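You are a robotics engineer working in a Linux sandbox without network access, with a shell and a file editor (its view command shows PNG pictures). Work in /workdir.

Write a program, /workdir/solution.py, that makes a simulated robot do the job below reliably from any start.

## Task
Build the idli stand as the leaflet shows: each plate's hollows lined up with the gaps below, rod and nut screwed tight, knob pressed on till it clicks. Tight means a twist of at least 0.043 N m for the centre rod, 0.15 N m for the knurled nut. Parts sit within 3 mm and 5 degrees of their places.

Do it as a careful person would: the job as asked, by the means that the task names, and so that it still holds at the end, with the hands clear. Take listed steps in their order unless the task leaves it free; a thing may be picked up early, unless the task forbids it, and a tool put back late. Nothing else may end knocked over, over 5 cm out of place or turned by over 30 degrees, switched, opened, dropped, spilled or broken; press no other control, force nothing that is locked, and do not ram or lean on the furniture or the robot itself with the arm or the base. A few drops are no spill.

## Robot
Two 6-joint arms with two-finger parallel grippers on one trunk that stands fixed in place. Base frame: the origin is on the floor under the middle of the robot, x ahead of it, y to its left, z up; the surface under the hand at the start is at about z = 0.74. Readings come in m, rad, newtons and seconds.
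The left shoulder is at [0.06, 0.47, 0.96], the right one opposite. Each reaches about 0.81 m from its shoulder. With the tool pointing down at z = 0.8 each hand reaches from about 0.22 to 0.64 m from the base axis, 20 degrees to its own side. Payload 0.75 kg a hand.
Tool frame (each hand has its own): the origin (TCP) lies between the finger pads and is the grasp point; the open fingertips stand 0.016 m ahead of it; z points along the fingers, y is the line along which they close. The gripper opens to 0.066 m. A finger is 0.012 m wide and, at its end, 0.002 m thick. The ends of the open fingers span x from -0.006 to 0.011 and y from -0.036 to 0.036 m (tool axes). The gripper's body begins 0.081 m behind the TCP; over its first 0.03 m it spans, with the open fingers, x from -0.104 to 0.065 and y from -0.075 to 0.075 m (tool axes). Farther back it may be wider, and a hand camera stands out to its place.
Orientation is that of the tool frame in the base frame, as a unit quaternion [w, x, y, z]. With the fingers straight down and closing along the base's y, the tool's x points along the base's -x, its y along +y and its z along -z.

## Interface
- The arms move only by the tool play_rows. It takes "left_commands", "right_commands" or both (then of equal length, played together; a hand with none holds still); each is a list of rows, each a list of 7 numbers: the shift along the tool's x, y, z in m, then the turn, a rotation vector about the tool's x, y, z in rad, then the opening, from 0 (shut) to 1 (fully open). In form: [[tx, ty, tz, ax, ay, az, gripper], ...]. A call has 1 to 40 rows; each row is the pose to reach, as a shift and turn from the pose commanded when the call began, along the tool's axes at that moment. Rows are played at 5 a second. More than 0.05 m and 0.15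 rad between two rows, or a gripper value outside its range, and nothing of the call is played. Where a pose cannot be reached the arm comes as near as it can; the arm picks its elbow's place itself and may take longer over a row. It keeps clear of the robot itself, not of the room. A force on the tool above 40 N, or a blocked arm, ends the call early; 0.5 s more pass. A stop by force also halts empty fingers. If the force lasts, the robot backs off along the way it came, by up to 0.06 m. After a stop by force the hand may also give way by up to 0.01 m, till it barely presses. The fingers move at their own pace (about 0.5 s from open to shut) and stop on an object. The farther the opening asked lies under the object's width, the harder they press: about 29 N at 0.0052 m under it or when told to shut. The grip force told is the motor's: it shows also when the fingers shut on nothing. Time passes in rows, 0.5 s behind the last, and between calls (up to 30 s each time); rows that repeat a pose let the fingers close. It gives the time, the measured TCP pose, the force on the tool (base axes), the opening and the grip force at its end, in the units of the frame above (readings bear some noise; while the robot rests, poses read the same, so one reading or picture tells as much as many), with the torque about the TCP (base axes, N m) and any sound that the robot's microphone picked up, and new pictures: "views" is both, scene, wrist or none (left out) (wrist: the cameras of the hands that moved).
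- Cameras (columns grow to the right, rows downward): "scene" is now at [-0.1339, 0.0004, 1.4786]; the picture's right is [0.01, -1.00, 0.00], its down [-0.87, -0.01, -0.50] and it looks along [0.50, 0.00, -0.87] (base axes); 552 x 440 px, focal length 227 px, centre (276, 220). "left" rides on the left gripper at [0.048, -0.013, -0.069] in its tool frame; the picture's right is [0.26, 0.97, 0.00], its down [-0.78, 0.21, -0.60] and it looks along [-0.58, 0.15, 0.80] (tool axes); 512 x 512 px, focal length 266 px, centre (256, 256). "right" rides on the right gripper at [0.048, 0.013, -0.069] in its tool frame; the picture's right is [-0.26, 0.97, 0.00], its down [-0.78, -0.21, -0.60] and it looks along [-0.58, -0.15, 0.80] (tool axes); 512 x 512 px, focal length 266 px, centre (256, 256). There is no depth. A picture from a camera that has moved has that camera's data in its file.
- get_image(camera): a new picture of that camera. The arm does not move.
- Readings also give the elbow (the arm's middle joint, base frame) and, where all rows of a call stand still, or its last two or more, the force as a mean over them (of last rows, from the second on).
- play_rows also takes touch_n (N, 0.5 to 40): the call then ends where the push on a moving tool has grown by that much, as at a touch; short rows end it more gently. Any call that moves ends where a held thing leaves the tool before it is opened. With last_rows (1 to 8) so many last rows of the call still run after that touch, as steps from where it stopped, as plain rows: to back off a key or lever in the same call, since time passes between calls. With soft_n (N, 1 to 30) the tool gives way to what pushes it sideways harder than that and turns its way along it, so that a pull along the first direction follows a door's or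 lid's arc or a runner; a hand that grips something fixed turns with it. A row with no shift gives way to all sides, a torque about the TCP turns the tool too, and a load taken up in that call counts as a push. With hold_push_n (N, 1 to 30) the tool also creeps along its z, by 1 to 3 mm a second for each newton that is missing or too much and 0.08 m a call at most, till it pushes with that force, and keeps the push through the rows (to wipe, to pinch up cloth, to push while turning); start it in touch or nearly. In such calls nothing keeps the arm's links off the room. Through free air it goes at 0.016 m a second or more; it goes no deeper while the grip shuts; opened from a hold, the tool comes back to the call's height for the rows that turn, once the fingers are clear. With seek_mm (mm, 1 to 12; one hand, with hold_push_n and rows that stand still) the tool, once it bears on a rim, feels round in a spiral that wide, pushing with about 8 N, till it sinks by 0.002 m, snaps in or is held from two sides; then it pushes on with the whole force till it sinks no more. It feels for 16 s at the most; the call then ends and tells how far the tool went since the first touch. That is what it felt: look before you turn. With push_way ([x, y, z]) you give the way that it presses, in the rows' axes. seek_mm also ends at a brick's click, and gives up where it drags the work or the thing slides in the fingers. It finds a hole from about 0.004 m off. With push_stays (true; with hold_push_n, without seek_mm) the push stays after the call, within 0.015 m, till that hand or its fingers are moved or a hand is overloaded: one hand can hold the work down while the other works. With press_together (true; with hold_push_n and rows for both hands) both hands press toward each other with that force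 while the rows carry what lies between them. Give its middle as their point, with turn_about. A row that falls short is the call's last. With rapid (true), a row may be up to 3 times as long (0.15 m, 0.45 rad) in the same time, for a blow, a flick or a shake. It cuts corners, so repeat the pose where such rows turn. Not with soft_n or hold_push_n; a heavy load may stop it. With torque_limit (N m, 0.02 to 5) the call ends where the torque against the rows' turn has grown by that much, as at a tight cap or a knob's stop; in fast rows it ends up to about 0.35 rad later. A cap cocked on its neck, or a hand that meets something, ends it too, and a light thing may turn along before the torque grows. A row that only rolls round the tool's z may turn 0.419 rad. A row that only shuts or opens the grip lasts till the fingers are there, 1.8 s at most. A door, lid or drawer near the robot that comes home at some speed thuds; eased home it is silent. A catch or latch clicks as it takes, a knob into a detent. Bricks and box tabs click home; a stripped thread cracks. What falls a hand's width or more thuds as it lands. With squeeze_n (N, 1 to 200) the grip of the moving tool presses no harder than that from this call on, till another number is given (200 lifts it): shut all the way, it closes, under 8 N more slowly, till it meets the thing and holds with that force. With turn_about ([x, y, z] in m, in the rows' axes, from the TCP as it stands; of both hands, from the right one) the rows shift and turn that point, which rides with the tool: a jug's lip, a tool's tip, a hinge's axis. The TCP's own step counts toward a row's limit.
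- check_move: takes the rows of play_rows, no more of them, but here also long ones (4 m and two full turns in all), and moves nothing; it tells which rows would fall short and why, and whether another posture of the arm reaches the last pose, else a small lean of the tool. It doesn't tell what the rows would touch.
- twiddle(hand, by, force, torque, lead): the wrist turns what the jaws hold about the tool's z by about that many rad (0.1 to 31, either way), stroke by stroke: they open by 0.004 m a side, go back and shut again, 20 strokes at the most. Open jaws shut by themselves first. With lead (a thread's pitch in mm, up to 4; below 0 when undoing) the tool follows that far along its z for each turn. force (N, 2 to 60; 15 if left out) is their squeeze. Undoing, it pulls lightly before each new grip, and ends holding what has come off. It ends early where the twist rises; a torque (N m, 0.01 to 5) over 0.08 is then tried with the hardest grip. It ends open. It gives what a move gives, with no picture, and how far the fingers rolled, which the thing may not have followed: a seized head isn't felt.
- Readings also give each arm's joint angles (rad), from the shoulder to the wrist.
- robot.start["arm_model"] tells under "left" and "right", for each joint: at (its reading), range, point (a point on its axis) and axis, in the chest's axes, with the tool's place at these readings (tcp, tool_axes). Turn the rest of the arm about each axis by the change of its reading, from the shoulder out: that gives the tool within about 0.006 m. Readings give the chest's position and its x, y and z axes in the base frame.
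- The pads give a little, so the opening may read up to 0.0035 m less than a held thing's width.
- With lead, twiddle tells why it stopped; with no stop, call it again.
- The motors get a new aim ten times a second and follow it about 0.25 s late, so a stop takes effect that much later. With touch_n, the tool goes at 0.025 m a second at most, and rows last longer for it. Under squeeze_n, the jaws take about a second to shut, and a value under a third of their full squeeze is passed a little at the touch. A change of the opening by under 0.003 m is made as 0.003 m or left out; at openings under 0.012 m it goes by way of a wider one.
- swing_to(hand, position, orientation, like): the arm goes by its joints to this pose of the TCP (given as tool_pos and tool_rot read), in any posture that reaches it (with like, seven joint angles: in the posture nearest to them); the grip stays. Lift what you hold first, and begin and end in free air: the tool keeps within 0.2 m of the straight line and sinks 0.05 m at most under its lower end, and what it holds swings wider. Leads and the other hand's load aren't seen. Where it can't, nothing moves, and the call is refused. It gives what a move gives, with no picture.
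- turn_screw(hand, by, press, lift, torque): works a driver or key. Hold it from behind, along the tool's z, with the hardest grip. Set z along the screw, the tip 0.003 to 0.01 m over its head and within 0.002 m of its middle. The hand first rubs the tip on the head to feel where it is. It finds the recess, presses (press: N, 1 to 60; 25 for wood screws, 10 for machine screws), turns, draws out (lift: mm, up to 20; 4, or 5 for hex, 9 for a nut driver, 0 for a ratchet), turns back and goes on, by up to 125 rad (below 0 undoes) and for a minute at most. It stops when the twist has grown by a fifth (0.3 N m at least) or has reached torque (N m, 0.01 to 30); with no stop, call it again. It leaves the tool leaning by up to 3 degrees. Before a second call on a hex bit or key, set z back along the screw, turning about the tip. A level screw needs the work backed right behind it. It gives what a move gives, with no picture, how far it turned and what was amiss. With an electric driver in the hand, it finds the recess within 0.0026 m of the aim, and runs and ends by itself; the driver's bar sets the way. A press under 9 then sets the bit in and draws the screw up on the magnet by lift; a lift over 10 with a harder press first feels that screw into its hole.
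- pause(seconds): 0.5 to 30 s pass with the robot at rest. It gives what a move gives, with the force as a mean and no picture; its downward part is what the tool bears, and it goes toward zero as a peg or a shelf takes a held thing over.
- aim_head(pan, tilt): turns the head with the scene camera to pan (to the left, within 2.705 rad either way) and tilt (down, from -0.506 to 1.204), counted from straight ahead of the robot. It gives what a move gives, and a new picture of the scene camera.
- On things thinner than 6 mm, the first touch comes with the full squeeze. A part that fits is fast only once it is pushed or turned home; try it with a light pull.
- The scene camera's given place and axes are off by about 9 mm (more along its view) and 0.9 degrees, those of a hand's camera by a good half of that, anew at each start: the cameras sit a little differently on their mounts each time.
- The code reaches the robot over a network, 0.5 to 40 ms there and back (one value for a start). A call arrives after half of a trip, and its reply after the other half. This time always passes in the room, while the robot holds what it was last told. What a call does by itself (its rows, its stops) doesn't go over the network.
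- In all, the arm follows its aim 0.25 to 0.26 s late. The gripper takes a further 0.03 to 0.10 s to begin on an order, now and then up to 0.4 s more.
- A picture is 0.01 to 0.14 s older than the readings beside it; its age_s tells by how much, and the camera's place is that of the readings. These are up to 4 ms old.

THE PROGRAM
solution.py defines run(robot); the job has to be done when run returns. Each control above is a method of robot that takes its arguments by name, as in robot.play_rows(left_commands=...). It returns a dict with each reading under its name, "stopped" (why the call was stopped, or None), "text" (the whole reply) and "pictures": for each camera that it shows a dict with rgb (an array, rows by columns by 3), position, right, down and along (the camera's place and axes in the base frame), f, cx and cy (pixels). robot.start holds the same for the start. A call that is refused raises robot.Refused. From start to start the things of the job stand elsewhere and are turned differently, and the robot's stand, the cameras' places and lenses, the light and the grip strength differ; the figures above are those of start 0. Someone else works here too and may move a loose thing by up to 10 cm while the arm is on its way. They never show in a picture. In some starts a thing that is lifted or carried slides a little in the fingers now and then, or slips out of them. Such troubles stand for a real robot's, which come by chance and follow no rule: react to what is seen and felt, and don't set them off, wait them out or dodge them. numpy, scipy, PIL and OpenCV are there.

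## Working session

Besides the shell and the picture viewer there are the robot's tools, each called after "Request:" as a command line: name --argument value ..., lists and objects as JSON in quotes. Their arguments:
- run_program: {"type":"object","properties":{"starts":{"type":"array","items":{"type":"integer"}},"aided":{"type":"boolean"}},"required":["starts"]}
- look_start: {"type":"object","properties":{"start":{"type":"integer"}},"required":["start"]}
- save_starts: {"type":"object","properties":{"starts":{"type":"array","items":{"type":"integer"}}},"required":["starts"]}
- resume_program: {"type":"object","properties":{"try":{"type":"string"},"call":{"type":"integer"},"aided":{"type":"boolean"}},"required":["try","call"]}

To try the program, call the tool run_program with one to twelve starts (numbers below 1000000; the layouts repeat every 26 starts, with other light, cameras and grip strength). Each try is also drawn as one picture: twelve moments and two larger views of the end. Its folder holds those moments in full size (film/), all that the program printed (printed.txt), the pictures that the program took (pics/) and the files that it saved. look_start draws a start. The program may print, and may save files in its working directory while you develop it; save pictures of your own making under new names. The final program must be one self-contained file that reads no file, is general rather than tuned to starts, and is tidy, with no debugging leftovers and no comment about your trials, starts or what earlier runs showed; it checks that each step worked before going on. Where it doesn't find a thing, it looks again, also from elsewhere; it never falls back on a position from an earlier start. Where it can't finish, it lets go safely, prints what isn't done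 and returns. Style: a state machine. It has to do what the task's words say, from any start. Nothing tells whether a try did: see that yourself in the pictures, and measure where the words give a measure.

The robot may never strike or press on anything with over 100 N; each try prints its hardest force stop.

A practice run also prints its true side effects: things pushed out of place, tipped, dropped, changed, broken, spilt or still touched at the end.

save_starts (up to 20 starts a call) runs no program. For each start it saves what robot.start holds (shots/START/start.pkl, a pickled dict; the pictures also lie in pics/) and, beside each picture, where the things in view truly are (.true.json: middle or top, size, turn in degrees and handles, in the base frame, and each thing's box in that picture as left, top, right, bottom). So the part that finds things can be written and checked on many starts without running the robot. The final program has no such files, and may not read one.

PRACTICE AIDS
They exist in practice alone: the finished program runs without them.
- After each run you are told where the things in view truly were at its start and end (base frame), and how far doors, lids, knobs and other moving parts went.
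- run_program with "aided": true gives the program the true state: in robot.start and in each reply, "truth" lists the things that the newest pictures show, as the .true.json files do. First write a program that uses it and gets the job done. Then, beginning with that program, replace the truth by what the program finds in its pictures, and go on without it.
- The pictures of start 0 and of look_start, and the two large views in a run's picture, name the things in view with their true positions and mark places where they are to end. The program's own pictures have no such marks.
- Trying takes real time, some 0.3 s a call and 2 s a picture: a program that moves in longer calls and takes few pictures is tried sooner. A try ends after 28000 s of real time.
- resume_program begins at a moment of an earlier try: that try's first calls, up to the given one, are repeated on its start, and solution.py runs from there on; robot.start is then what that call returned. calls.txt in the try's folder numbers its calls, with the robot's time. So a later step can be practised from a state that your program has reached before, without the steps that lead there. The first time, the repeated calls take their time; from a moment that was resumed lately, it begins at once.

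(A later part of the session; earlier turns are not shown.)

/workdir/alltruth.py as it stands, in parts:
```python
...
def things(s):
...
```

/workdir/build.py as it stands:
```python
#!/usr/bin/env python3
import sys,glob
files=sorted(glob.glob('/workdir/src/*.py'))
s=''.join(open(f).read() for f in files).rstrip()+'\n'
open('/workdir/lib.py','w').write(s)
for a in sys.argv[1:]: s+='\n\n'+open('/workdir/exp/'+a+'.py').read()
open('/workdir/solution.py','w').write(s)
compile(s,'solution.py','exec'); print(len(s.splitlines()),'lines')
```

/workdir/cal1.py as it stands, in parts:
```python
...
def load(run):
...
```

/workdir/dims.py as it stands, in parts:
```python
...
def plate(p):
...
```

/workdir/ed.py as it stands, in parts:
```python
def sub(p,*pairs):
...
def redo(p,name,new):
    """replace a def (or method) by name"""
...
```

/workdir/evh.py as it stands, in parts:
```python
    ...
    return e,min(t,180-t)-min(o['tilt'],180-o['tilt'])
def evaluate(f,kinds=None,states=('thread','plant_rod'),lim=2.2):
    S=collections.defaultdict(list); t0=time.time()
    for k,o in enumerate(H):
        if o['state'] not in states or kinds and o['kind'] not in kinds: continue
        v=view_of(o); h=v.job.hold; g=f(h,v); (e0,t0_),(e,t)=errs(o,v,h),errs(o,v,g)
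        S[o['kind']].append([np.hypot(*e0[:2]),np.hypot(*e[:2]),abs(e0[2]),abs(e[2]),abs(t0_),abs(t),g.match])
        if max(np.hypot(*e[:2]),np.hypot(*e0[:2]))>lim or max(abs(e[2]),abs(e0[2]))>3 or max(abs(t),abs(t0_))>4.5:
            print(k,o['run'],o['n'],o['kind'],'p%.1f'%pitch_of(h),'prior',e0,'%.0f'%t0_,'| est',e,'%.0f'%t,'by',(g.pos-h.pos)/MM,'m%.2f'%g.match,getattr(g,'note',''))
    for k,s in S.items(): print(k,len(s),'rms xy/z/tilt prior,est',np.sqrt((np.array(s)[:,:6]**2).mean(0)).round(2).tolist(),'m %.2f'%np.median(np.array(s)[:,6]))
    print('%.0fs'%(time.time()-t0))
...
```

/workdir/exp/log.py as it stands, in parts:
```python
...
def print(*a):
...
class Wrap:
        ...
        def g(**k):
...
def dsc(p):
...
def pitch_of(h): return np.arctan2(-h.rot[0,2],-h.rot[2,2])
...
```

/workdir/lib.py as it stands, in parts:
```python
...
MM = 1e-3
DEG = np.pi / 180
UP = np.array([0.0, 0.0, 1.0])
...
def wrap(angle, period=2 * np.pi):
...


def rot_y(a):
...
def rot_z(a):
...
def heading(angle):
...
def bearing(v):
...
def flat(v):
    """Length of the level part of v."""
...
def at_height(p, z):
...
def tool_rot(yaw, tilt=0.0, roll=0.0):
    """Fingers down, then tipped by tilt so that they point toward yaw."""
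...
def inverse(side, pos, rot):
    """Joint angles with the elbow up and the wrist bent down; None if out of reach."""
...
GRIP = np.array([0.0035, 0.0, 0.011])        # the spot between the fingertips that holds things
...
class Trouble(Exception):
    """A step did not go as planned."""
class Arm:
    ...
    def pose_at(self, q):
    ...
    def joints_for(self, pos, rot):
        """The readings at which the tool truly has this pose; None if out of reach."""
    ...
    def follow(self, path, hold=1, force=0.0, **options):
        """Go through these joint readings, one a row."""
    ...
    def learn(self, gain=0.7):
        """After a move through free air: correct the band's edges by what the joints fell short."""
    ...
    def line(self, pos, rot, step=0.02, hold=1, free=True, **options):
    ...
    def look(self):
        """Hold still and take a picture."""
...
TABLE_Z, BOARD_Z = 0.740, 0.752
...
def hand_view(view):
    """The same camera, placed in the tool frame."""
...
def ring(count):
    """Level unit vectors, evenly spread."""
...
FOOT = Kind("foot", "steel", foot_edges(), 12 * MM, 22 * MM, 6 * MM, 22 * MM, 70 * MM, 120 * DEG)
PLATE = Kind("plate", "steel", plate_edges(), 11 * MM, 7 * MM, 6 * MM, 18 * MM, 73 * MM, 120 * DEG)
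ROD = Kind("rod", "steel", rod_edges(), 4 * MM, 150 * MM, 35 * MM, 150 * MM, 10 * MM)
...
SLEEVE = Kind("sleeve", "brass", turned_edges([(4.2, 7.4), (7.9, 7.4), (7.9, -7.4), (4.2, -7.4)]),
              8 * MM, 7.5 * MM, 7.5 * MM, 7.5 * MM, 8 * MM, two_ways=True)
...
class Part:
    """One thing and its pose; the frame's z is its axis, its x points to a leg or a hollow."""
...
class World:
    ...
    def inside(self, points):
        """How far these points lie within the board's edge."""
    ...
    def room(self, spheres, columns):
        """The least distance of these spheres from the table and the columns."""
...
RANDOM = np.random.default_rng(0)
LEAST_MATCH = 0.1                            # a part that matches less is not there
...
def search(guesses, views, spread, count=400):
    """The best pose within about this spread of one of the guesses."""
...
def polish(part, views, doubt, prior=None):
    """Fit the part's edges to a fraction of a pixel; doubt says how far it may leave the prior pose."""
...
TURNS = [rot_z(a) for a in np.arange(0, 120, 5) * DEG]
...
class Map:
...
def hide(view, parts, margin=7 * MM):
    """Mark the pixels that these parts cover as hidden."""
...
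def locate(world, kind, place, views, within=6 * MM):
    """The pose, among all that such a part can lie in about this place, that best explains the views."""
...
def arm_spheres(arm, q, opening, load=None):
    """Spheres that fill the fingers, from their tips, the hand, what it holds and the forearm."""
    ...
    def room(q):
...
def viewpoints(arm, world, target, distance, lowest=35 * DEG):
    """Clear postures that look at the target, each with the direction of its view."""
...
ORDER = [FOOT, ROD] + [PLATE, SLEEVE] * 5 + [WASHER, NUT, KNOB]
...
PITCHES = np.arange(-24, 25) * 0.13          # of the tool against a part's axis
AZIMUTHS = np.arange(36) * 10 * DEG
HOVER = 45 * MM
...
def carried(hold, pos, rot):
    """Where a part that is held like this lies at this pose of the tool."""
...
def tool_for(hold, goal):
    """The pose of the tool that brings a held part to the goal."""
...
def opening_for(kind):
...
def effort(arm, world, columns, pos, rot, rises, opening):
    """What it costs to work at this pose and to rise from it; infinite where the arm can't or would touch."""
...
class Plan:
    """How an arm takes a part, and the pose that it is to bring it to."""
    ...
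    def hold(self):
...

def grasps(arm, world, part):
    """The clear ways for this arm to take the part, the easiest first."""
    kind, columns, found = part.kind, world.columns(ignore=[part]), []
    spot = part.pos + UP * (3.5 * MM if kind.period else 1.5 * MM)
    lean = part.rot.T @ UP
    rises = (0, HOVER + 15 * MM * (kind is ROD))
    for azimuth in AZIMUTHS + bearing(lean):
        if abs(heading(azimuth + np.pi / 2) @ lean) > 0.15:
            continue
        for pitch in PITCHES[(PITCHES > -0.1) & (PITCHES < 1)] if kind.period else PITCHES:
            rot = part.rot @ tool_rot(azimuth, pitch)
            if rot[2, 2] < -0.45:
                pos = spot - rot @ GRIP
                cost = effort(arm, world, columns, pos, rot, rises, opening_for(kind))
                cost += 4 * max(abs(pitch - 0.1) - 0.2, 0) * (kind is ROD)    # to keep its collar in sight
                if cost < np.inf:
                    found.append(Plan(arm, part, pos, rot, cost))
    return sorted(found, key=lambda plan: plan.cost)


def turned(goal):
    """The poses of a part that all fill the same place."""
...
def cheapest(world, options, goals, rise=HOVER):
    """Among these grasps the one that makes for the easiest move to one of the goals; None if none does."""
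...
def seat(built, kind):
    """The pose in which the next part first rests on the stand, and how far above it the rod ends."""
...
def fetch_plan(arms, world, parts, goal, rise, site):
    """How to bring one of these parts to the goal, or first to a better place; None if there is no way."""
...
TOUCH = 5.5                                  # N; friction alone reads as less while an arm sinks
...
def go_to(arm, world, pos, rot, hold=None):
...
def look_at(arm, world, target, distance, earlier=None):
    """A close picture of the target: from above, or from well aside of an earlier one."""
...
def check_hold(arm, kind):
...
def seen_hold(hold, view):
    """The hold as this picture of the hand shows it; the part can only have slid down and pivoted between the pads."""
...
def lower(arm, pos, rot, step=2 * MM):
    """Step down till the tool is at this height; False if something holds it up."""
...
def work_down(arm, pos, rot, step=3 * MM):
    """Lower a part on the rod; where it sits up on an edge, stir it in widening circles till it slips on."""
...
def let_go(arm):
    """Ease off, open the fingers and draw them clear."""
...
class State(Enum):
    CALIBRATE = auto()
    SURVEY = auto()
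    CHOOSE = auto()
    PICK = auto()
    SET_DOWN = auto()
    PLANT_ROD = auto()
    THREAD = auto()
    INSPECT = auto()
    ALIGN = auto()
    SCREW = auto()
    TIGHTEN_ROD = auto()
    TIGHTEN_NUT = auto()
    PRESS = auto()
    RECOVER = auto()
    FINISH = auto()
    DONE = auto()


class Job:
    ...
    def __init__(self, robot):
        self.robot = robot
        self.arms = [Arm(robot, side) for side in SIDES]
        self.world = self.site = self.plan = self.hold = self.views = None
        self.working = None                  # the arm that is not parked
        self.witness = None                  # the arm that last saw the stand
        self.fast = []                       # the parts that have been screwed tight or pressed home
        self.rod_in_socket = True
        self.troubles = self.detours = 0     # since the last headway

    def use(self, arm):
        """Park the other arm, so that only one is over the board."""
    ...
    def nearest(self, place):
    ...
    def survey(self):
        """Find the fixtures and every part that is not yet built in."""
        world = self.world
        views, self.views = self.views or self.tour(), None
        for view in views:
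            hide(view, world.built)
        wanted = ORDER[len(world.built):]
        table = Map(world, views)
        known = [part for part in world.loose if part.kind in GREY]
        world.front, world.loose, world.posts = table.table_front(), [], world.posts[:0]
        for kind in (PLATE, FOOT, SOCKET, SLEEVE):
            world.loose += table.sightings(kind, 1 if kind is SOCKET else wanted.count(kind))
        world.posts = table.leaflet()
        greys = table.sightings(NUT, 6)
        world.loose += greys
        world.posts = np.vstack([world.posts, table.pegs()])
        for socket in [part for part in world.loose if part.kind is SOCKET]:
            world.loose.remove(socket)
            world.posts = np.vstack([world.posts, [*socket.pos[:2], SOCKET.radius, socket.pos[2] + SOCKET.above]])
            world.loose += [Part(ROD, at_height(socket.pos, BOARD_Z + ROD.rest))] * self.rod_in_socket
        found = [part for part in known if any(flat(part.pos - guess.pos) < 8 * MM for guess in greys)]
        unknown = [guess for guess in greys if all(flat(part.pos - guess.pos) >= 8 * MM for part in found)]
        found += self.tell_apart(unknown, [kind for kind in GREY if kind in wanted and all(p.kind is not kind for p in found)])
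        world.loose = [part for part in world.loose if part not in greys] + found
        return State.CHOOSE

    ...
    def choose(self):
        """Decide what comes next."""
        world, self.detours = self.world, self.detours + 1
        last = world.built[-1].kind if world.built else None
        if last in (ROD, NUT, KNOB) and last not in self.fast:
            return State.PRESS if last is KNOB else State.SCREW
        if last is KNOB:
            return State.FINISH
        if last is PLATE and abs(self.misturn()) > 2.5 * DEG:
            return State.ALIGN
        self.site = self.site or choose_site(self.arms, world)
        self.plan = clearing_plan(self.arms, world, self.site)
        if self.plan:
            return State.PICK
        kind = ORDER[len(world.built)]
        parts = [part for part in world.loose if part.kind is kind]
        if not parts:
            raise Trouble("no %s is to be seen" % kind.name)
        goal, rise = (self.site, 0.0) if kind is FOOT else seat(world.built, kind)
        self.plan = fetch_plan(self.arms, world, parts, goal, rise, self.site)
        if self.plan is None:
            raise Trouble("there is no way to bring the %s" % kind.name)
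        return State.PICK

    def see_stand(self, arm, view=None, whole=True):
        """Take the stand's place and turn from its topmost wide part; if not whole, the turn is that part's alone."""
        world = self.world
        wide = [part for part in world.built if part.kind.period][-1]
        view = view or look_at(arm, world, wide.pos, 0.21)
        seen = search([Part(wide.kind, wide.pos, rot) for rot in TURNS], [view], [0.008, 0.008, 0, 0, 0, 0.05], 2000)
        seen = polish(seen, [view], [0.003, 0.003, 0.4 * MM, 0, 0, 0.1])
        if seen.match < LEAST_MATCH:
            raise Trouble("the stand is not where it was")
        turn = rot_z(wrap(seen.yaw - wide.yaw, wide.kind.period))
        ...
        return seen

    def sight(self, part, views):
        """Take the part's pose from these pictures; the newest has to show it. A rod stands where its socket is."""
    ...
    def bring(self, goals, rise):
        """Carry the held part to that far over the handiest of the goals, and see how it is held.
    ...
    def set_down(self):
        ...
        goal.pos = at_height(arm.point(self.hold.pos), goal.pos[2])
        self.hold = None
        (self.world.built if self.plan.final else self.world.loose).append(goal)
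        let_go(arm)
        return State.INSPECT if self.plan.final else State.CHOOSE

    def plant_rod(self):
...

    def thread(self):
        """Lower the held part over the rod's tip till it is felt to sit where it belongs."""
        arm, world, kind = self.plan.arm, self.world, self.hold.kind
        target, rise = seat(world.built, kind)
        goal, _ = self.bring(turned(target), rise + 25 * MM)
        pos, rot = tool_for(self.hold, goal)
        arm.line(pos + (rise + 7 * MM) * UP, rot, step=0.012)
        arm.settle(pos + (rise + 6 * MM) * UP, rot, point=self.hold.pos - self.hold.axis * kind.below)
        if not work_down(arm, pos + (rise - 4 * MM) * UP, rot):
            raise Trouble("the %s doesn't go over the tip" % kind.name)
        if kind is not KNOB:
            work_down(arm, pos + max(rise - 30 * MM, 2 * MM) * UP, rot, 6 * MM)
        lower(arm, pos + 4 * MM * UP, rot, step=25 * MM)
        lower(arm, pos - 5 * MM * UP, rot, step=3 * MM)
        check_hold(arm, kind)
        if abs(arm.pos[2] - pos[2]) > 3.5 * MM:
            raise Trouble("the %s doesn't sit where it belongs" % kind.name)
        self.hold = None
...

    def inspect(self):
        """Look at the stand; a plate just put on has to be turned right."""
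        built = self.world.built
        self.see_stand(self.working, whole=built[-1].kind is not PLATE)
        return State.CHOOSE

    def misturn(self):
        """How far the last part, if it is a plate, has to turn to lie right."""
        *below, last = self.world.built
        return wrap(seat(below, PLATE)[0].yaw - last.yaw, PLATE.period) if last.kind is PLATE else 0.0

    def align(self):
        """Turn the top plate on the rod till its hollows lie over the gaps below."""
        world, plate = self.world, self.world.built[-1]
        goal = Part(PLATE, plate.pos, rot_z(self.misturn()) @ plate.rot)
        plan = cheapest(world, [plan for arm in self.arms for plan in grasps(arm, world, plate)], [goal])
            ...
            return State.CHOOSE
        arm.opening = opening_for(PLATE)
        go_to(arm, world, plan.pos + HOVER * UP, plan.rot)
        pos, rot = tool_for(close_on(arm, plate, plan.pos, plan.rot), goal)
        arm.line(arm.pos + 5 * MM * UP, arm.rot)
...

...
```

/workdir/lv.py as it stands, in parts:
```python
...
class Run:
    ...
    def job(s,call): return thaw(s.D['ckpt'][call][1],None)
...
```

```bash
cd /workdir && sed -n '636,648p' runs/045_start20/calls.txt | cut -c1-200; cat > t4.py <<'E'
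from lv import *
R=Run('045_start20'); j=R.job(638); j.world
w=j.world; plate=w.built[-1]
goal = Part(PLATE, plate.pos, rot_z(j.misturn()) @ plate.rot)
plan = cheapest(w, [plan for arm in j.arms for plan in grasps(arm, w, plate)], [goal])
print(plan.arm.side,pitch_of(plan.hold),plan.pos/MM,plate.pos/MM,plan.arm.joints_for(plan.pos,plan.rot),plan.hold.pos/MM)
j2=R.job(645); a=j2.arms[1]; print(a.pos/MM,a.q,a.gap,a.opening)
for e in R.E:
    if 630<e['call']<660: print(e['n'],e['call'],[(t['centre'],t['yaw'],t['tilt']) for t in e['truth'] if 'plate' in t['name'] and t['centre'][2]>.78])
R=Run('045_start3'); c=[c for c,(n,_) in R.D['ckpt'].items() if n=='choose'][-1]; j=R.job(c); w=j.world
s=[p for p in w.loose if p.kind is SLEEVE][0]
print(w.board,w.posts[flat(w.posts[:,:2]-s.pos[:2])<.12]/MM,[dsc(p) for p in w.loose])
for a in j.arms: print([(round(pitch_of(g.hold),2),round(g.cost,1)) for g in grasps(a,w,s)])
E
python3 t4.py
```

```text
636 1110.5 s swing_to
637 1115.3 s play_rows
638 1116.0 s play_rows
639 1122.6 s play_rows
640 1123.7 s play_rows
641 1125.1 s play_rows
642 1126.0 s play_rows
643 1126.9 s play_rows
644 1128.4 s play_rows
645 1129.1 s swing_to
646 1130.0 s play_rows
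647 1131.4 s play_rows
648 1132.9 s play_rows
right 0.9100000000000003 [ 421.52 -142.09  922.01] [ 424.96 -147.65  909.  ] [ 1.03  0.78  1.1  -0.8   1.75  2.05] [ 6.26  0.   13.15]
[ 409.7  -129.35  923.08] [ 1.07  0.77  1.1  -0.8   1.75  2.05] 0.0 0
76 634 [([0.422, -0.148, 0.875], -94.0, 0), ([0.422, -0.148, 0.847], 86.0, 0), ([0.422, -0.147, 0.903], -28.0, 0), ([0.422, -0.147, 0.791], -154.0, 0), ([0.422, -0.147, 0.819], 146.0, 0)]
77 638 [([0.422, -0.148, 0.875], -94.0, 0), ([0.422, -0.148, 0.847], 86.0, 0), ([0.422, -0.147, 0.903], -28.0, 0), ([0.422, -0.147, 0.791], -154.0, 0), ([0.422, -0.147, 0.819], 146.0, 0)]
78 650 [([0.422, -0.149, 0.875], -93.0, 0), ([0.422, -0.149, 0.847], 86.0, 0), ([0.422, -0.149, 0.903], 4.0, 0), ([0.422, -0.148, 0.791], -154.0, 0), ([0.422, -0.148, 0.819], 146.0, 0)]
79 652 [([0.422, -0.149, 0.875], -93.0, 0), ([0.422, -0.149, 0.847], 86.0, 0), ([0.422, -0.149, 0.903], 4.0, 0), ([0.422, -0.148, 0.791], -154.0, 0), ([0.422, -0.148, 0.819], 146.0, 0)]
80 654 [([0.422, -0.149, 0.875], -93.0, 0), ([0.422, -0.149, 0.847], 86.0, 0), ([0.422, -0.149, 0.903], 4.0, 0), ([0.422, -0.148, 0.791], -154.0, 0), ([0.422, -0.148, 0.819], 146.0, 0)]
81 656 [([0.422, -0.149, 0.875], -93.0, 0), ([0.422, -0.149, 0.847], 86.0, 0), ([0.422, -0.149, 0.903], 4.0, 0), ([0.422, -0.148, 0.791], -154.0, 0), ([0.422, -0.148, 0.819], 146.0, 0)]
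82 658 [([0.422, -0.149, 0.875], -93.0, 0), ([0.422, -0.149, 0.847], 86.0, 0), ([0.422, -0.149, 0.903], 4.0, 0), ([0.422, -0.148, 0.791], -154.0, 0), ([0.422, -0.148, 0.819], 146.0, 0)]
[ 0.5  -0.11  0.01] [[ 759.15  -35.79   20.   1030.  ]] ['sleeve [ 676.18 -114.62  747.4 ] y0 m0.00', 'washer [ 498.25 -241.62  763.07] y-0 m0.74', 'nut [ 562.96 -210.83  759.37] y-0 m0.76', 'knob [ 379.98 -221.96  772.39] y-0 m0.42']
[]
[]
```

```bash
cd /workdir && cat ed.py && python3 - <<'E'
from ed import *
redo('50','seen_hold','''def seen_hold(hold, view):
    """The hold as this picture of the hand shows it. Now and then a part slides down or pivots between the pads."""
    views, grip = [hand_view(view)], GRIP - hold.pos
    slide, pivot = (30, 0.1) if hold.kind is ROD else (9, 0.3)
    doubt = np.array([0.5 * MM, 0.2 * MM, 0.5 * MM, 0.005, 0.03, 0.1 * (hold.kind.period > 0)])
    slid = [Part(hold.kind, GRIP - rot_y(angle) @ (grip + hold.axis * way * MM), rot_y(angle) @ hold.rot)
            for way in range(-3, slide + 1) for angle in np.linspace(-pivot, pivot, 21)]
    kept = polish(search([hold], views, doubt * [2, 1, 2, 1, 0.5, 1], 300), views, doubt, hold)
    found = polish(search(slid, views, doubt * [1, 1, 1, 1, 0.4, 1], 3000), views, doubt)
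    if found.score > kept.score + 15 and found.match > 3 * LEAST_MATCH:
        return found
    return kept if kept.match > LEAST_MATCH else hold
''')
redo('50','lower','''def lower(arm, pos, rot, step=2 * MM):
    """Step down till the tool is at this height, steering it after each free step; False if something holds it up."""
    z = arm.pose_at(arm.aim)[0][2]
    stalled = arm.pos[2] - z > 6 * MM
    while arm.pos[2] > pos[2] + 0.5 * MM:
        before, drop = arm.pos[2], np.clip(z - pos[2], 2 * MM, step)
        if before - z > 12 * MM or (stalled and arm.push > TOUCH) or arm.joints_for(at_height(pos, z - drop), rot) is None:
            return False
        z -= drop
        arm.line(at_height(pos, z), rot, step=max(step / 2, 4 * MM), free=False)
        stalled = before - arm.pos[2] < drop / 2
        if not stalled and arm.push < TOUCH:
            arm.learn()
            z = arm.pos[2]
    return True
''')
redo('50','work_down','''def work_down(arm, pos, rot, step):
    """Lower a part on the rod; where it sits up on an edge, stir it lightly in widening circles till it slips on."""
    for radius in np.array([1.0, 1.7, 2.5]) * MM:
        if lower(arm, pos, rot, step):
            return True
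        centre = at_height(pos, max(arm.pose_at(arm.aim)[0][2], arm.pos[2] - 4 * MM))
        circle = np.vstack([ring(8) * radius * np.minimum(np.arange(1, 9) / 3, 1)[:, None], np.zeros(3)])
        path = [arm.joints_for(centre + offset, rot) for offset in circle]
        arm.follow([q for q in path if q is not None])
    return lower(arm, pos, rot, step)


def slide_on(arm, pos, rot, rise):
    """Bring the held part over the rod's tip and down to its seat, rise lower; tells whether it got there."""
    for height, step in ((rise + 6 * MM, 5 * MM), (rise - 7 * MM, 3 * MM), (rise - 30 * MM, 6 * MM),
                         (14 * MM, 25 * MM), (3 * MM, 4 * MM)):
        if not work_down(arm, pos + max(height, 3 * MM) * UP, rot, step):
            break
    else:
        lower(arm, pos - 5 * MM * UP, rot, step=3 * MM)
    return -4 * MM < arm.pos[2] - pos[2] < min(10 * MM, rise - 5 * MM)


def aims(count, radius):
    """Offsets for one try after another: none at first, and then all round."""
    return np.vstack([np.zeros(3), ring(count) @ rot_z(RANDOM.uniform(0, 2 * np.pi)) * radius])
''')
E
grep -n "def redo" -A14 ed.py | head -20
```

```text
def sub(p,*pairs):
    import glob
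    p=glob.glob('/workdir/src/'+p+'*')[0] if p[0].isdigit() else '/workdir/'+p; s=open(p).read()
    for a,b in zip(pairs[::2],pairs[1::2]):
        assert s.count(a)==1,(a,s.count(a)); s=s.replace(a,b)
    open(p,'w').write(s)
def redo(p,name,new):
    """replace a def (or method) by name"""
    import glob,re
    p=glob.glob('/workdir/src/'+p+'*')[0]; L=open(p).read().split('\n')
    k=[i for i,l in enumerate(L) if re.match(r'\s*def '+name+r'\(',l)]; assert len(k)==1,(name,k); k=k[0]; ind=len(L[k])-len(L[k].lstrip()); e=k+1
    while e<len(L) and (not L[e].strip() or len(L[e])-len(L[e].lstrip())>ind): e+=1
    while not L[e-1].strip(): e-=1
    L[k:e]=new.strip('\n').split('\n') if new else []; open(p,'w').write('\n'.join(L))
7:def redo(p,name,new):
8-    """replace a def (or method) by name"""
9-    import glob,re
10-    p=glob.glob('/workdir/src/'+p+'*')[0]; L=open(p).read().split('\n')
11-    k=[i for i,l in enumerate(L) if re.match(r'\s*def '+name+r'\(',l)]; assert len(k)==1,(name,k); k=k[0]; ind=len(L[k])-len(L[k].lstrip()); e=k+1
12-    while e<len(L) and (not L[e].strip() or len(L[e])-len(L[e].lstrip())>ind): e+=1
13-    while not L[e-1].strip(): e-=1
14-    L[k:e]=new.strip('\n').split('\n') if new else []; open(p,'w').write('\n'.join(L))
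```

```bash
cd /workdir && python3 - <<'E'
from ed import *
redo('60','thread','''    def thread(self):
        """Lower the held part over the rod's tip till it is felt to sit where it belongs."""
        arm, world, kind = self.plan.arm, self.world, self.hold.kind
        target, rise = seat(world.built, kind)
        for aim in aims(3, 2.5 * MM):
            goal, _ = self.bring(turned(target), rise + 25 * MM)
            pos, rot = tool_for(self.hold, goal)
            seated = slide_on(arm, pos + aim, rot, rise)
            check_hold(arm, kind)
            if seated:
                self.hold = None
                world.built.append(goal)
                let_go(arm)
                return State.INSPECT
            arm.line(pos + (rise + 25 * MM) * UP, rot, step=0.008)
        raise Trouble("the %s doesn't go down the rod" % kind.name)
''')
redo('60','plant_rod','''    def foot_hangs(self, arm, view):
        """Whether the picture shows the foot on the held rod's stud rather than on the board."""
        foot, rod = self.world.built[0], carried(self.hold, arm.pos, arm.rot)
        hide(view, [rod], 0)
        down, up = (search([Part(FOOT, pos, foot.rot)], [view], [0.006, 0.006, 0.001, 0.03, 0.03, 0.1], 1200)
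                    for pos in (foot.pos, rod.pos - rod.axis * (ROD.below + FOOT.above)))
        return up.score > down.score and up.match > LEAST_MATCH

    def plant_rod(self):
        """Set the rod's stud into the foot; it has caught when the foot rises with it."""
        arm, world, foot = self.plan.arm, self.world, self.world.built[0]
        for aim in np.vstack([np.zeros(3), aims(4, 2 * MM)]):
            goal, view = self.bring(turned(seat(world.built, ROD)[0]), HOVER)
            if not self.foot_hangs(arm, view):
                self.see_stand(arm, view)
                goal.pos = at_height(foot.pos, goal.pos[2]) + aim
                pos, rot = tool_for(self.hold, goal)
                arm.line(at_height(pos, arm.pos[2] - 3 * MM), rot, step=0.012)
                lower(arm, pos + 8 * MM * UP, rot, step=6 * MM)
                lower(arm, pos - 8 * MM * UP, rot, step=3 * MM)
                self.hold.pos -= self.hold.axis * (arm.pos[2] - pos[2])
                arm.line(arm.pos + 20 * MM * UP, rot, step=0.006)
                check_hold(arm, ROD)
                if not self.foot_hangs(arm, arm.look()):
                    continue
            pos, rot = tool_for(self.hold, goal)
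            lower(arm, pos - 1 * MM * UP, rot, step=5 * MM)
            self.hold = None
            world.built.append(goal)
            let_go(arm)
            return State.SCREW
        raise Trouble("the rod doesn't catch in the foot")
''')
redo('60','see_stand','''    def see_stand(self, arm, view=None):
        """Take the stand's place and turn from its topmost wide part. A plate may also have turned on the rod."""
        world = self.world
        wide = [part for part in world.built if part.kind.period][-1]
        view = view or look_at(arm, world, wide.pos, 0.21)
        seen = search([Part(wide.kind, wide.pos, rot) for rot in TURNS], [view], [0.008, 0.008, 0, 0, 0, 0.05], 2000)
        seen = polish(seen, [view], [0.003, 0.003, 0.4 * MM, 0, 0, 0.1])
        if seen.match < LEAST_MATCH:
            raise Trouble("the stand is not where it was")
        turn = wrap(seen.yaw - wide.yaw, wide.kind.period)
        alone = wide.kind is PLATE and flat(seen.pos - wide.pos) < 6 * MM and (wide is self.unchecked or abs(turn) > 3 * DEG)
        for part in world.built:
            part.pos = at_height(seen.pos, part.pos[2])
            part.rot = rot_z(turn) @ part.rot if part is wide or not alone else part.rot
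        self.witness, self.unchecked = arm, None
        return seen
''')
redo('60','inspect','''    def inspect(self):
        """Look at the stand with its newest part."""
        self.see_stand(self.working)
        return State.CHOOSE
''')
redo('60','misturn','''    def misturn(self):
        """How far the top plate has to turn to lie right, as long as it is free to."""
        built = self.world.built
        if built[-1].kind not in (PLATE, SLEEVE):
            return 0.0
        level = len(built) - 1 - (built[-1].kind is SLEEVE)
        return wrap(seat(built[:level], PLATE)[0].yaw - built[level].yaw, PLATE.period)
''')
sub('60','''        if last is PLATE and abs(self.misturn()) > 2.5 * DEG:''','''        if last and abs(self.misturn()) > 2.5 * DEG:''',
'''        world, plate = self.world, self.world.built[-1]
        goal = Part(PLATE''','''        world, plate = self.world, [part for part in self.world.built if part.kind is PLATE][-1]
        goal = Part(PLATE''',
'''        arm.opening = opening_for(PLATE)
        go_to(arm, world, plan.pos + HOVER * UP, plan.rot)
''','''        arm.opening, self.unchecked = opening_for(PLATE), plate
        go_to(arm, world, plan.pos + HOVER * UP, plan.rot)
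''',
'''                self.hold = None
                world.built.append(goal)
                let_go(arm)
                return State.INSPECT
''','''                self.hold, self.unchecked = None, goal
                world.built.append(goal)
                let_go(arm)
                return State.INSPECT
''',
'''        self.fast = []  ''','''        self.unchecked = None                # the part that was put on or turned since then
        self.fast = []  ''')
E
./build.py >/dev/null; OMP_NUM_THREADS=1 python3 evh.py | grep -v ' 045_start1 3' | cut -c1-140
```

```text
36 035_start2 134 sleeve p1.2 prior [-1.6 -2.3  0.6] -2 | est [-1.6 -2.3  0.3] -2 by [0.3 0.  0.1] m0.71 
37 035_start2 139 washer p0.7 prior [-0.3 -0.5 -2.6] -14 | est [-0.1 -0.2 -1.9] -13 by [-0.7  0.  -0.4] m0.21 
42 035_start4 32 rod p0.0 prior [-0.8 -4.  22.1] -3 | est [-0.8 -4.  22.1] -3 by [0. 0. 0.] m0.00 
54 035_start7 64 sleeve p0.9 prior [ 2.8  2.4 -1.2] -0 | est [ 2.6  3.  -0.2] -0 by [-1.  -0.  -0.5] m0.46 
78 038_start0 128 knob p0.4 prior [-0.   0.6 -2.1] -13 | est [-0.2 -0.2 -0.7] -1 by [-1.1 -0.2 -1. ] m0.58 
108 038_start11 83 sleeve p-0.9 prior [-0.2 -0.4 -1.4] -5 | est [-0.2 -0.2 -1.2] -4 by [0.2 0.1 0. ] m0.49 
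129 038_start12 85 plate p0.5 prior [1.1 0.6 7.1] -1 | est [0.6 0.8 0.9] -1 by [2.5 0.1 5.7] m0.66 
132 038_start12 99 sleeve p-0.7 prior [0.  1.5 0.7] -5 | est [0.2 1.3 0.8] -5 by [0.2 0.  0.1] m0.85 
133 038_start12 103 plate p0.4 prior [-1.2 -0.8  6.7] -2 | est [0.1 0.4 0.1] 0 by [ 0.8 -0.   6.8] m0.80 
134 038_start12 109 sleeve p1.2 prior [-2.1 -1.4 -1.2] -1 | est [-2.1 -1.3 -0.1] -1 by [-0.9 -0.  -0.6] m0.63 
136 038_start12 114 sleeve p1.1 prior [-0.1  0.2  0.5] -11 | est [-0.   0.2  0.4] -11 by [ 0.1 -0.  -0. ] m0.49 
139 038_start12 125 washer p-0.0 prior [ 0.   0.  -2.1] -9 | est [ 0.   0.  -2.1] -9 by [0. 0. 0.] m0.00 
196 038_start4 56 plate p0.9 prior [-1.5 -1.9  0.4] -0 | est [-0.7 -1.2  0.6] -1 by [ 0.4 -0.1 -0.9] m0.46 
229 045_start1 29 rod p0.3 prior [-0.2  0.4 21.4] 0 | est [-2.2  2.9 21.3] 3 by [0.1 0.  0. ] m0.52 
246 045_start16 65 plate p0.6 prior [ 0.5 -0.9  3.6] 0 | est [ 0.4 -0.7  0.4] 0 by [1.7 0.1 2.7] m0.64 
253 045_start16 92 nut p0.5 prior [-2.7 -6.4 -0.6] -3 | est [-2.7 -5.   3. ] -3 by [-3.   0.6 -2.5] m0.58 
257 045_start16 125 knob p-1.2 prior [-0.1  1.4 -1.3] -5 | est [ 0.   1.1 -1.3] -5 by [-0.1 -0.1 -0.3] m0.46 
262 045_start19 59 plate p0.9 prior [ 2.3  0.9 -0. ] 1 | est [2.6 1.1 0.1] 0 by [ 0.1  0.  -0.3] m0.58 
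275 045_start20 31 rod p0.4 prior [-4.2 -1.3 16.7] -3 | est [-6.6 -3.  16.6] 0 by [0.1 0.1 0. ] m0.20 
286 045_start20 102 washer p0.0 prior [-0.3 -0.7 -1.3] -14 | est [-0.3 -0.7 -1.3] -14 by [0. 0. 0.] m0.00 
310 045_start7 76 plate p0.9 prior [-0.3  0.9  6.6] -1 | est [-0.1  0.1 -0.1] -0 by [ 4.8 -0.   4.7] m0.37 
319 045_start8 35 plate p0.9 prior [ 1.2  2.6 -0. ] -0 | est [ 1.5  2.1 -0.1] -0 by [-0.2 -0.1  0.5] m0.43 
323 045_start8 54 plate p0.9 prior [-0.9 -0.2  3.5] -1 | est [-0.9 -0.2  0.5] -0 by [2.4 0.  1.9] m0.56 
331 045_start8 88 washer p0.0 prior [-0.1  1.4 -1.3] -11 | est [-0.1  1.4 -1.3] -11 by [0. 0. 0.] m0.00 
rod 28 rms xy/z/tilt prior,est [2.68, 2.91, 9.28, 9.09, 1.14, 1.16] m 0.49
plate 83 rms xy/z/tilt prior,est [1.05, 1.0, 1.49, 0.45, 0.48, 0.41] m 0.54
sleeve 88 rms xy/z/tilt prior,est [1.09, 1.09, 0.62, 0.46, 1.65, 1.6] m 0.55
washer 12 rms xy/z/tilt prior,est [0.98, 0.97, 1.2, 1.0, 7.42, 7.38] m 0.58
nut 11 rms xy/z/tilt prior,est [2.25, 1.84, 0.68, 1.01, 0.88, 1.09] m 0.62
knob 10 rms xy/z/tilt prior,est [0.85, 0.67, 1.02, 0.72, 4.38, 1.62] m 0.57
127s
```

```bash
cd /workdir && python3 - <<'E'
from ed import *
redo('45','grasps','''def grasps(arm, world, part):
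    """The clear ways for this arm to take the part, the easiest first; nearer its top, if there is no room lower down."""
    kind, columns, found = part.kind, world.columns(ignore=[part]), []
    lean = part.rot.T @ UP
    rises = (0, HOVER + 15 * MM * (kind is ROD))
    for height in np.array([3.5] if kind.period else [1.5, 3.0, 4.5]) * MM:
        for azimuth in AZIMUTHS + bearing(lean):
            if abs(heading(azimuth + np.pi / 2) @ lean) > 0.15:
                continue
            for pitch in PITCHES[(PITCHES > -0.1) & (PITCHES < 1)] if kind.period else PITCHES:
                rot = part.rot @ tool_rot(azimuth, pitch)
                if rot[2, 2] < -0.45:
                    pos = part.pos + height * UP - rot @ GRIP
                    cost = effort(arm, world, columns, pos, rot, rises, opening_for(kind)) + (height > 2 * MM) * height / MM
                    cost += 4 * max(abs(pitch - 0.1) - 0.2, 0) * (kind is ROD)    # to keep its collar in sight
                    if cost < np.inf:
                        found.append(Plan(arm, part, pos, rot, cost))
        if found:
            break
    return sorted(found, key=lambda plan: plan.cost)
''')
sub('45',''' + (height > 2 * MM) * height / MM
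''','''
''','''    for height in np.array([3.5] if kind.period else [1.5, 3.0, 4.5]) * MM:''','''    for extra, height in enumerate(np.array([3.5] if kind.period else [1.5, 3.0, 4.5]) * MM):''',
'''cost = effort(arm, world, columns, pos, rot, rises, opening_for(kind))
''','''cost = effort(arm, world, columns, pos, rot, rises, opening_for(kind)) + extra
''')
redo('60','tell_apart','''    def close_looks(self, place):
        """Two close pictures of a place, from different sides."""
        arm = self.use(self.nearest(place))
        first = look_at(arm, self.world, place, 0.15)
        return [first, look_at(arm, self.world, place, 0.15, first)]

    def tell_apart(self, guesses, kinds):
        """Look closely at the small grey things, the likeliest first, till these kinds are among them."""
        fits, best = [], []
        for guess in sorted(guesses[:len(kinds)], key=lambda part: part.pos[1]) + guesses[len(kinds):]:
            if len(best) == len(kinds):
                break
            views = self.close_looks(guess.pos)
            fits.append({kind: locate(self.world, kind, guess.pos, views) for kind in kinds})
            choices = [[fit[kind] for fit, kind in zip(order, kinds) if fit and fit[kind].match > 2 * LEAST_MATCH]
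                       for order in itertools.permutations(fits + [None] * (len(kinds) - 1), len(kinds))]
            best = max(choices, key=lambda parts: sum(part.score for part in parts))
        return best
''')
sub('60','''        if self.plan is None:
            raise Trouble("there is no way to bring the %s" % kind.name)
        return State.PICK
''','''        if self.plan is None and all(part.match for part in parts):
            raise Trouble("there is no way to bring the %s" % kind.name)
        return State.PICK if self.plan else State.EXAMINE

    def examine(self):
        """Look closely at the wanted parts; they may lie otherwise than it seemed from afar."""
        for part in self.world.loose:
            if part.kind is ORDER[len(self.world.built)] and not part.match:
                self.sight(part, self.close_looks(at_height(part.pos, min(part.pos[2], BOARD_Z + 0.02))))
        return State.CHOOSE
''','''    CHOOSE = auto()
''','''    CHOOSE = auto()
    EXAMINE = auto()
''')
E
./build.py > /dev/null; cat > t4.py <<'E'
from lv import *
R=Run('045_start3'); c=[c for c,(n,_) in R.D['ckpt'].items() if n=='choose'][-1]; j=R.job(c); w=j.world
s=[p for p in w.loose if p.kind is SLEEVE][0]
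for rot in (np.eye(3),rot_y(np.pi/2),rot_z(.05)@rot_y(np.pi/2)):
  for dx in (0,.0015,-.0015):
    t=Part(SLEEVE,s.pos+[dx,0,.0005],rot); w.loose[0]=t
    t0=time.time(); print([(round(pitch_of(g.hold),2),round(g.cost,1)) for g in grasps(j.arms[1],w,t)],time.time()-t0)
    p=fetch_plan(j.arms,w,[t],*seat(w.built,SLEEVE),j.site); print(p and (p.final,p.cost,dsc(p.goal)))
print(len(viewpoints(j.arms[1],w,s.pos,.15)))
E
python3 t4.py
```

```text
[(np.float64(0.78), np.float64(3.4))] 0.23282575607299805
(False, np.float64(3.836669534479451), 'sleeve [ 519.73 -386.69  759.4 ] y-100 m0.00')
[(np.float64(0.78), np.float64(3.3))] 0.2010490894317627
(False, np.float64(3.7068098491962624), 'sleeve [ 519.73 -386.69  759.4 ] y-100 m0.00')
[] 0.29546594619750977
None
[] 0.01696944236755371
None
[] 0.017241477966308594
None
[] 0.018188953399658203
None
[] 0.017461299896240234
None
[] 0.016291379928588867
None
[] 0.017871618270874023
None
5
```

```bash
cd /workdir && cat > t4.py <<'E'
from lv import *
R=Run('045_start3'); c=[c for c,(n,_) in R.D['ckpt'].items() if n=='choose'][-1]; j=R.job(c); w=j.world
s=[p for p in w.loose if p.kind is SLEEVE][0]; a=j.arms[1]; cols=w.columns([s])
print(w.board,w.inside(s.pos),a.offsets)
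for az in (0,.15,.3):
  for tilt in (.6,.7,.8,.9,1.):
    rot=tool_rot(az,tilt); pos=s.pos+.0045*UP-rot@GRIP
    q=inverse('right',pos,rot); qq=a.joints_for(pos,rot); q2=a.joints_for(pos+HOVER*UP,rot)
    if q is None: print(az,tilt,'none'); continue
    sp=arm_spheres(a,q-a.offsets,.031)
    print(az,tilt,(q-a.offsets),qq is not None,q2 is not None,np.array([w.room(sp[k:k+2],cols) for k in (0,2,4,6,8)])/MM)
E
python3 t4.py
```

```text
[ 0.5  -0.11  0.01] -0.010499994933579976 [ 0.   -0.   -0.01 -0.    0.01  0.01]
0 0.6 none
0 0.7 [ 0.63  1.33  0.45 -0.53  0.84  0.87] False False [-0.11 -4.51  5.17 18.68 14.19]
0 0.8 [ 0.65  1.25  0.66 -0.74  0.69  1.09] False True [-0.07 -5.41  3.43 15.28  4.42]
0 0.9 [ 0.66  1.22  0.78 -0.99  0.6   1.34] False True [-0.04 -6.29  1.41 11.38 -5.66]
0 1.0 [ 0.68  1.21  0.86 -1.26  0.58  1.61] False True [ -0.01  -7.19  -0.87   7.02 -15.97]
0.15 0.6 [ 0.59  1.4   0.27 -0.3   0.94  0.54] False False [-0.12 -4.19  6.66 21.61 23.58]
0.15 0.7 [ 0.6   1.24  0.65 -0.46  0.67  0.72] False True [-0.08 -4.77  5.22 18.74 14.23]
0.15 0.8 [ 0.62  1.18  0.81 -0.69  0.52  0.95] False True [-0.04 -5.46  3.48 15.34  4.46]
0.15 0.9 [ 0.63  1.16  0.92 -1.02  0.43  1.28] True True [-0.01 -6.26  1.46 11.44 -5.63]
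0.15 1.0 [ 0.64  1.15  1.   -1.41  0.4   1.68] True True [  0.02  -7.16  -0.82   7.08 -15.93]
0.3 0.6 [ 0.56  1.29  0.5  -0.2   0.79  0.36] False False [-1.55 -4.16  6.7  21.56 23.59]
0.3 0.7 [ 0.57  1.19  0.75 -0.33  0.55  0.48] False True [-1.58 -4.74  5.17 18.69 14.24]
0.3 0.8 [ 0.58  1.14  0.9  -0.54  0.38  0.7 ] True True [-1.61 -5.43  3.43 15.28  4.47]
0.3 0.9 [ 0.59  1.12  1.   -0.97  0.26  1.13] True True [-1.65 -6.23  1.41 11.38 -5.62]
0.3 1.0 [ 0.59  1.12  1.08 -1.63  0.24  1.79] True True [ -1.69  -7.13  -0.86   7.02 -15.93]
```

```bash
cd /workdir && python3 - <<'E'
import pickle,numpy as np
s=pickle.load(open('shots/3/start.pkl','rb'))
m=s['arm_model']['right']
J=m['joints'] if isinstance(m,dict) and 'joints' in m else m
for j in J: print(j['at'],j['range'])
E
grep -n "FINGER_TIP\|FINGER_BACK" src/*.py | head -4; cat alltruth.py | head -30
```

```text
src/30_calib.py:66:FINGER_TIP = np.array([[-1.7, 33, 16], [9.3, 35, 16]]) * MM    # two corners of an open finger
src/30_calib.py:67:FINGER_BACK = np.array([[-0.39, 0.115, -1], [0.2, 0.46, -1]])  # the ways its edges run from them
src/30_calib.py:82:        corners = (np.vstack([FINGER_TIP, FINGER_TIP + FINGER_BACK * 0.092]) - [0, (FULL_OPENING - gap) / 2, 0]) * [1, side, 1]
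src/30_calib.py:89:    steps = [(np.array([1, 0, 0]), t) for t in (2, 3.5, 5, 6.5)] + [(FINGER_BACK[0], t) for t in (6, 12, 18, 24)]
import json,glob,sys
def things(s):
    out={}
    for c in ('scene','left','right'):
        for t in json.load(open(f'shots/{s}/pics/000_{c}.true.json'))['things']:
            out[(t['name'],tuple(t['centre']))]=t
    return list(out.values())
if __name__=='__main__':
  for s in range(26):
    T=things(s)
    print('==',s)
    from collections import defaultdict
    D=defaultdict(list)
    for t in T: D[t['name']].append(t)
    for n in sorted(D):
        print(' ',n[:14],D[n][0]['size'],' '.join('(%d,%d,%d y%d%s)'%(*[round(x*1000) for x in t['centre']],t['yaw'],' t%d'%t['tilt'] if t['tilt'] else '') for t in D[n]))Traceback (most recent call last):
  File "<stdin>", line 5, in <module>
TypeError: string indices must be integers, not 'str'
```

```bash
cd /workdir && python3 - <<'E'
import pickle,numpy as np
s=pickle.load(open('shots/3/start.pkl','rb'))
m=s['arm_model']['right']
print({k:(v if k in('at','range') else '..') for k,v in m.items()})
from alltruth import things
import collections
for s in range(26):
    c=collections.Counter(t['name'].split()[-1] for t in things(s)); 
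    miss={k:n-c[k] for k,n in dict(foot=1,plate=5,sleeve=5,washer=1,rod=1,nut=1,knob=1).items() if c[k]!=n}
    if miss: print(s,miss,end='; ')
E
```

```text
{'at': [0.58573, -0.03491, 0.0, 1.70606, -0.0007, 1.48493, 0.58189], 'range': [[-3.05433, 3.05433], [-1.81514, 1.22173], [0.0, 0.0], [0.03491, 3.10669], [-3.05433, 3.05433], [-1.8326, 2.19911], [-3.05433, 3.05433]], 'point': '..', 'axis': '..', 'slides': '..', 'tcp': '..', 'tool_axes': '..'}
3 {'sleeve': 1}; 12 {'sleeve': 1}; 15 {'sleeve': 1}; 21 {'sleeve': 1}; 25 {'sleeve': 1}; 
```

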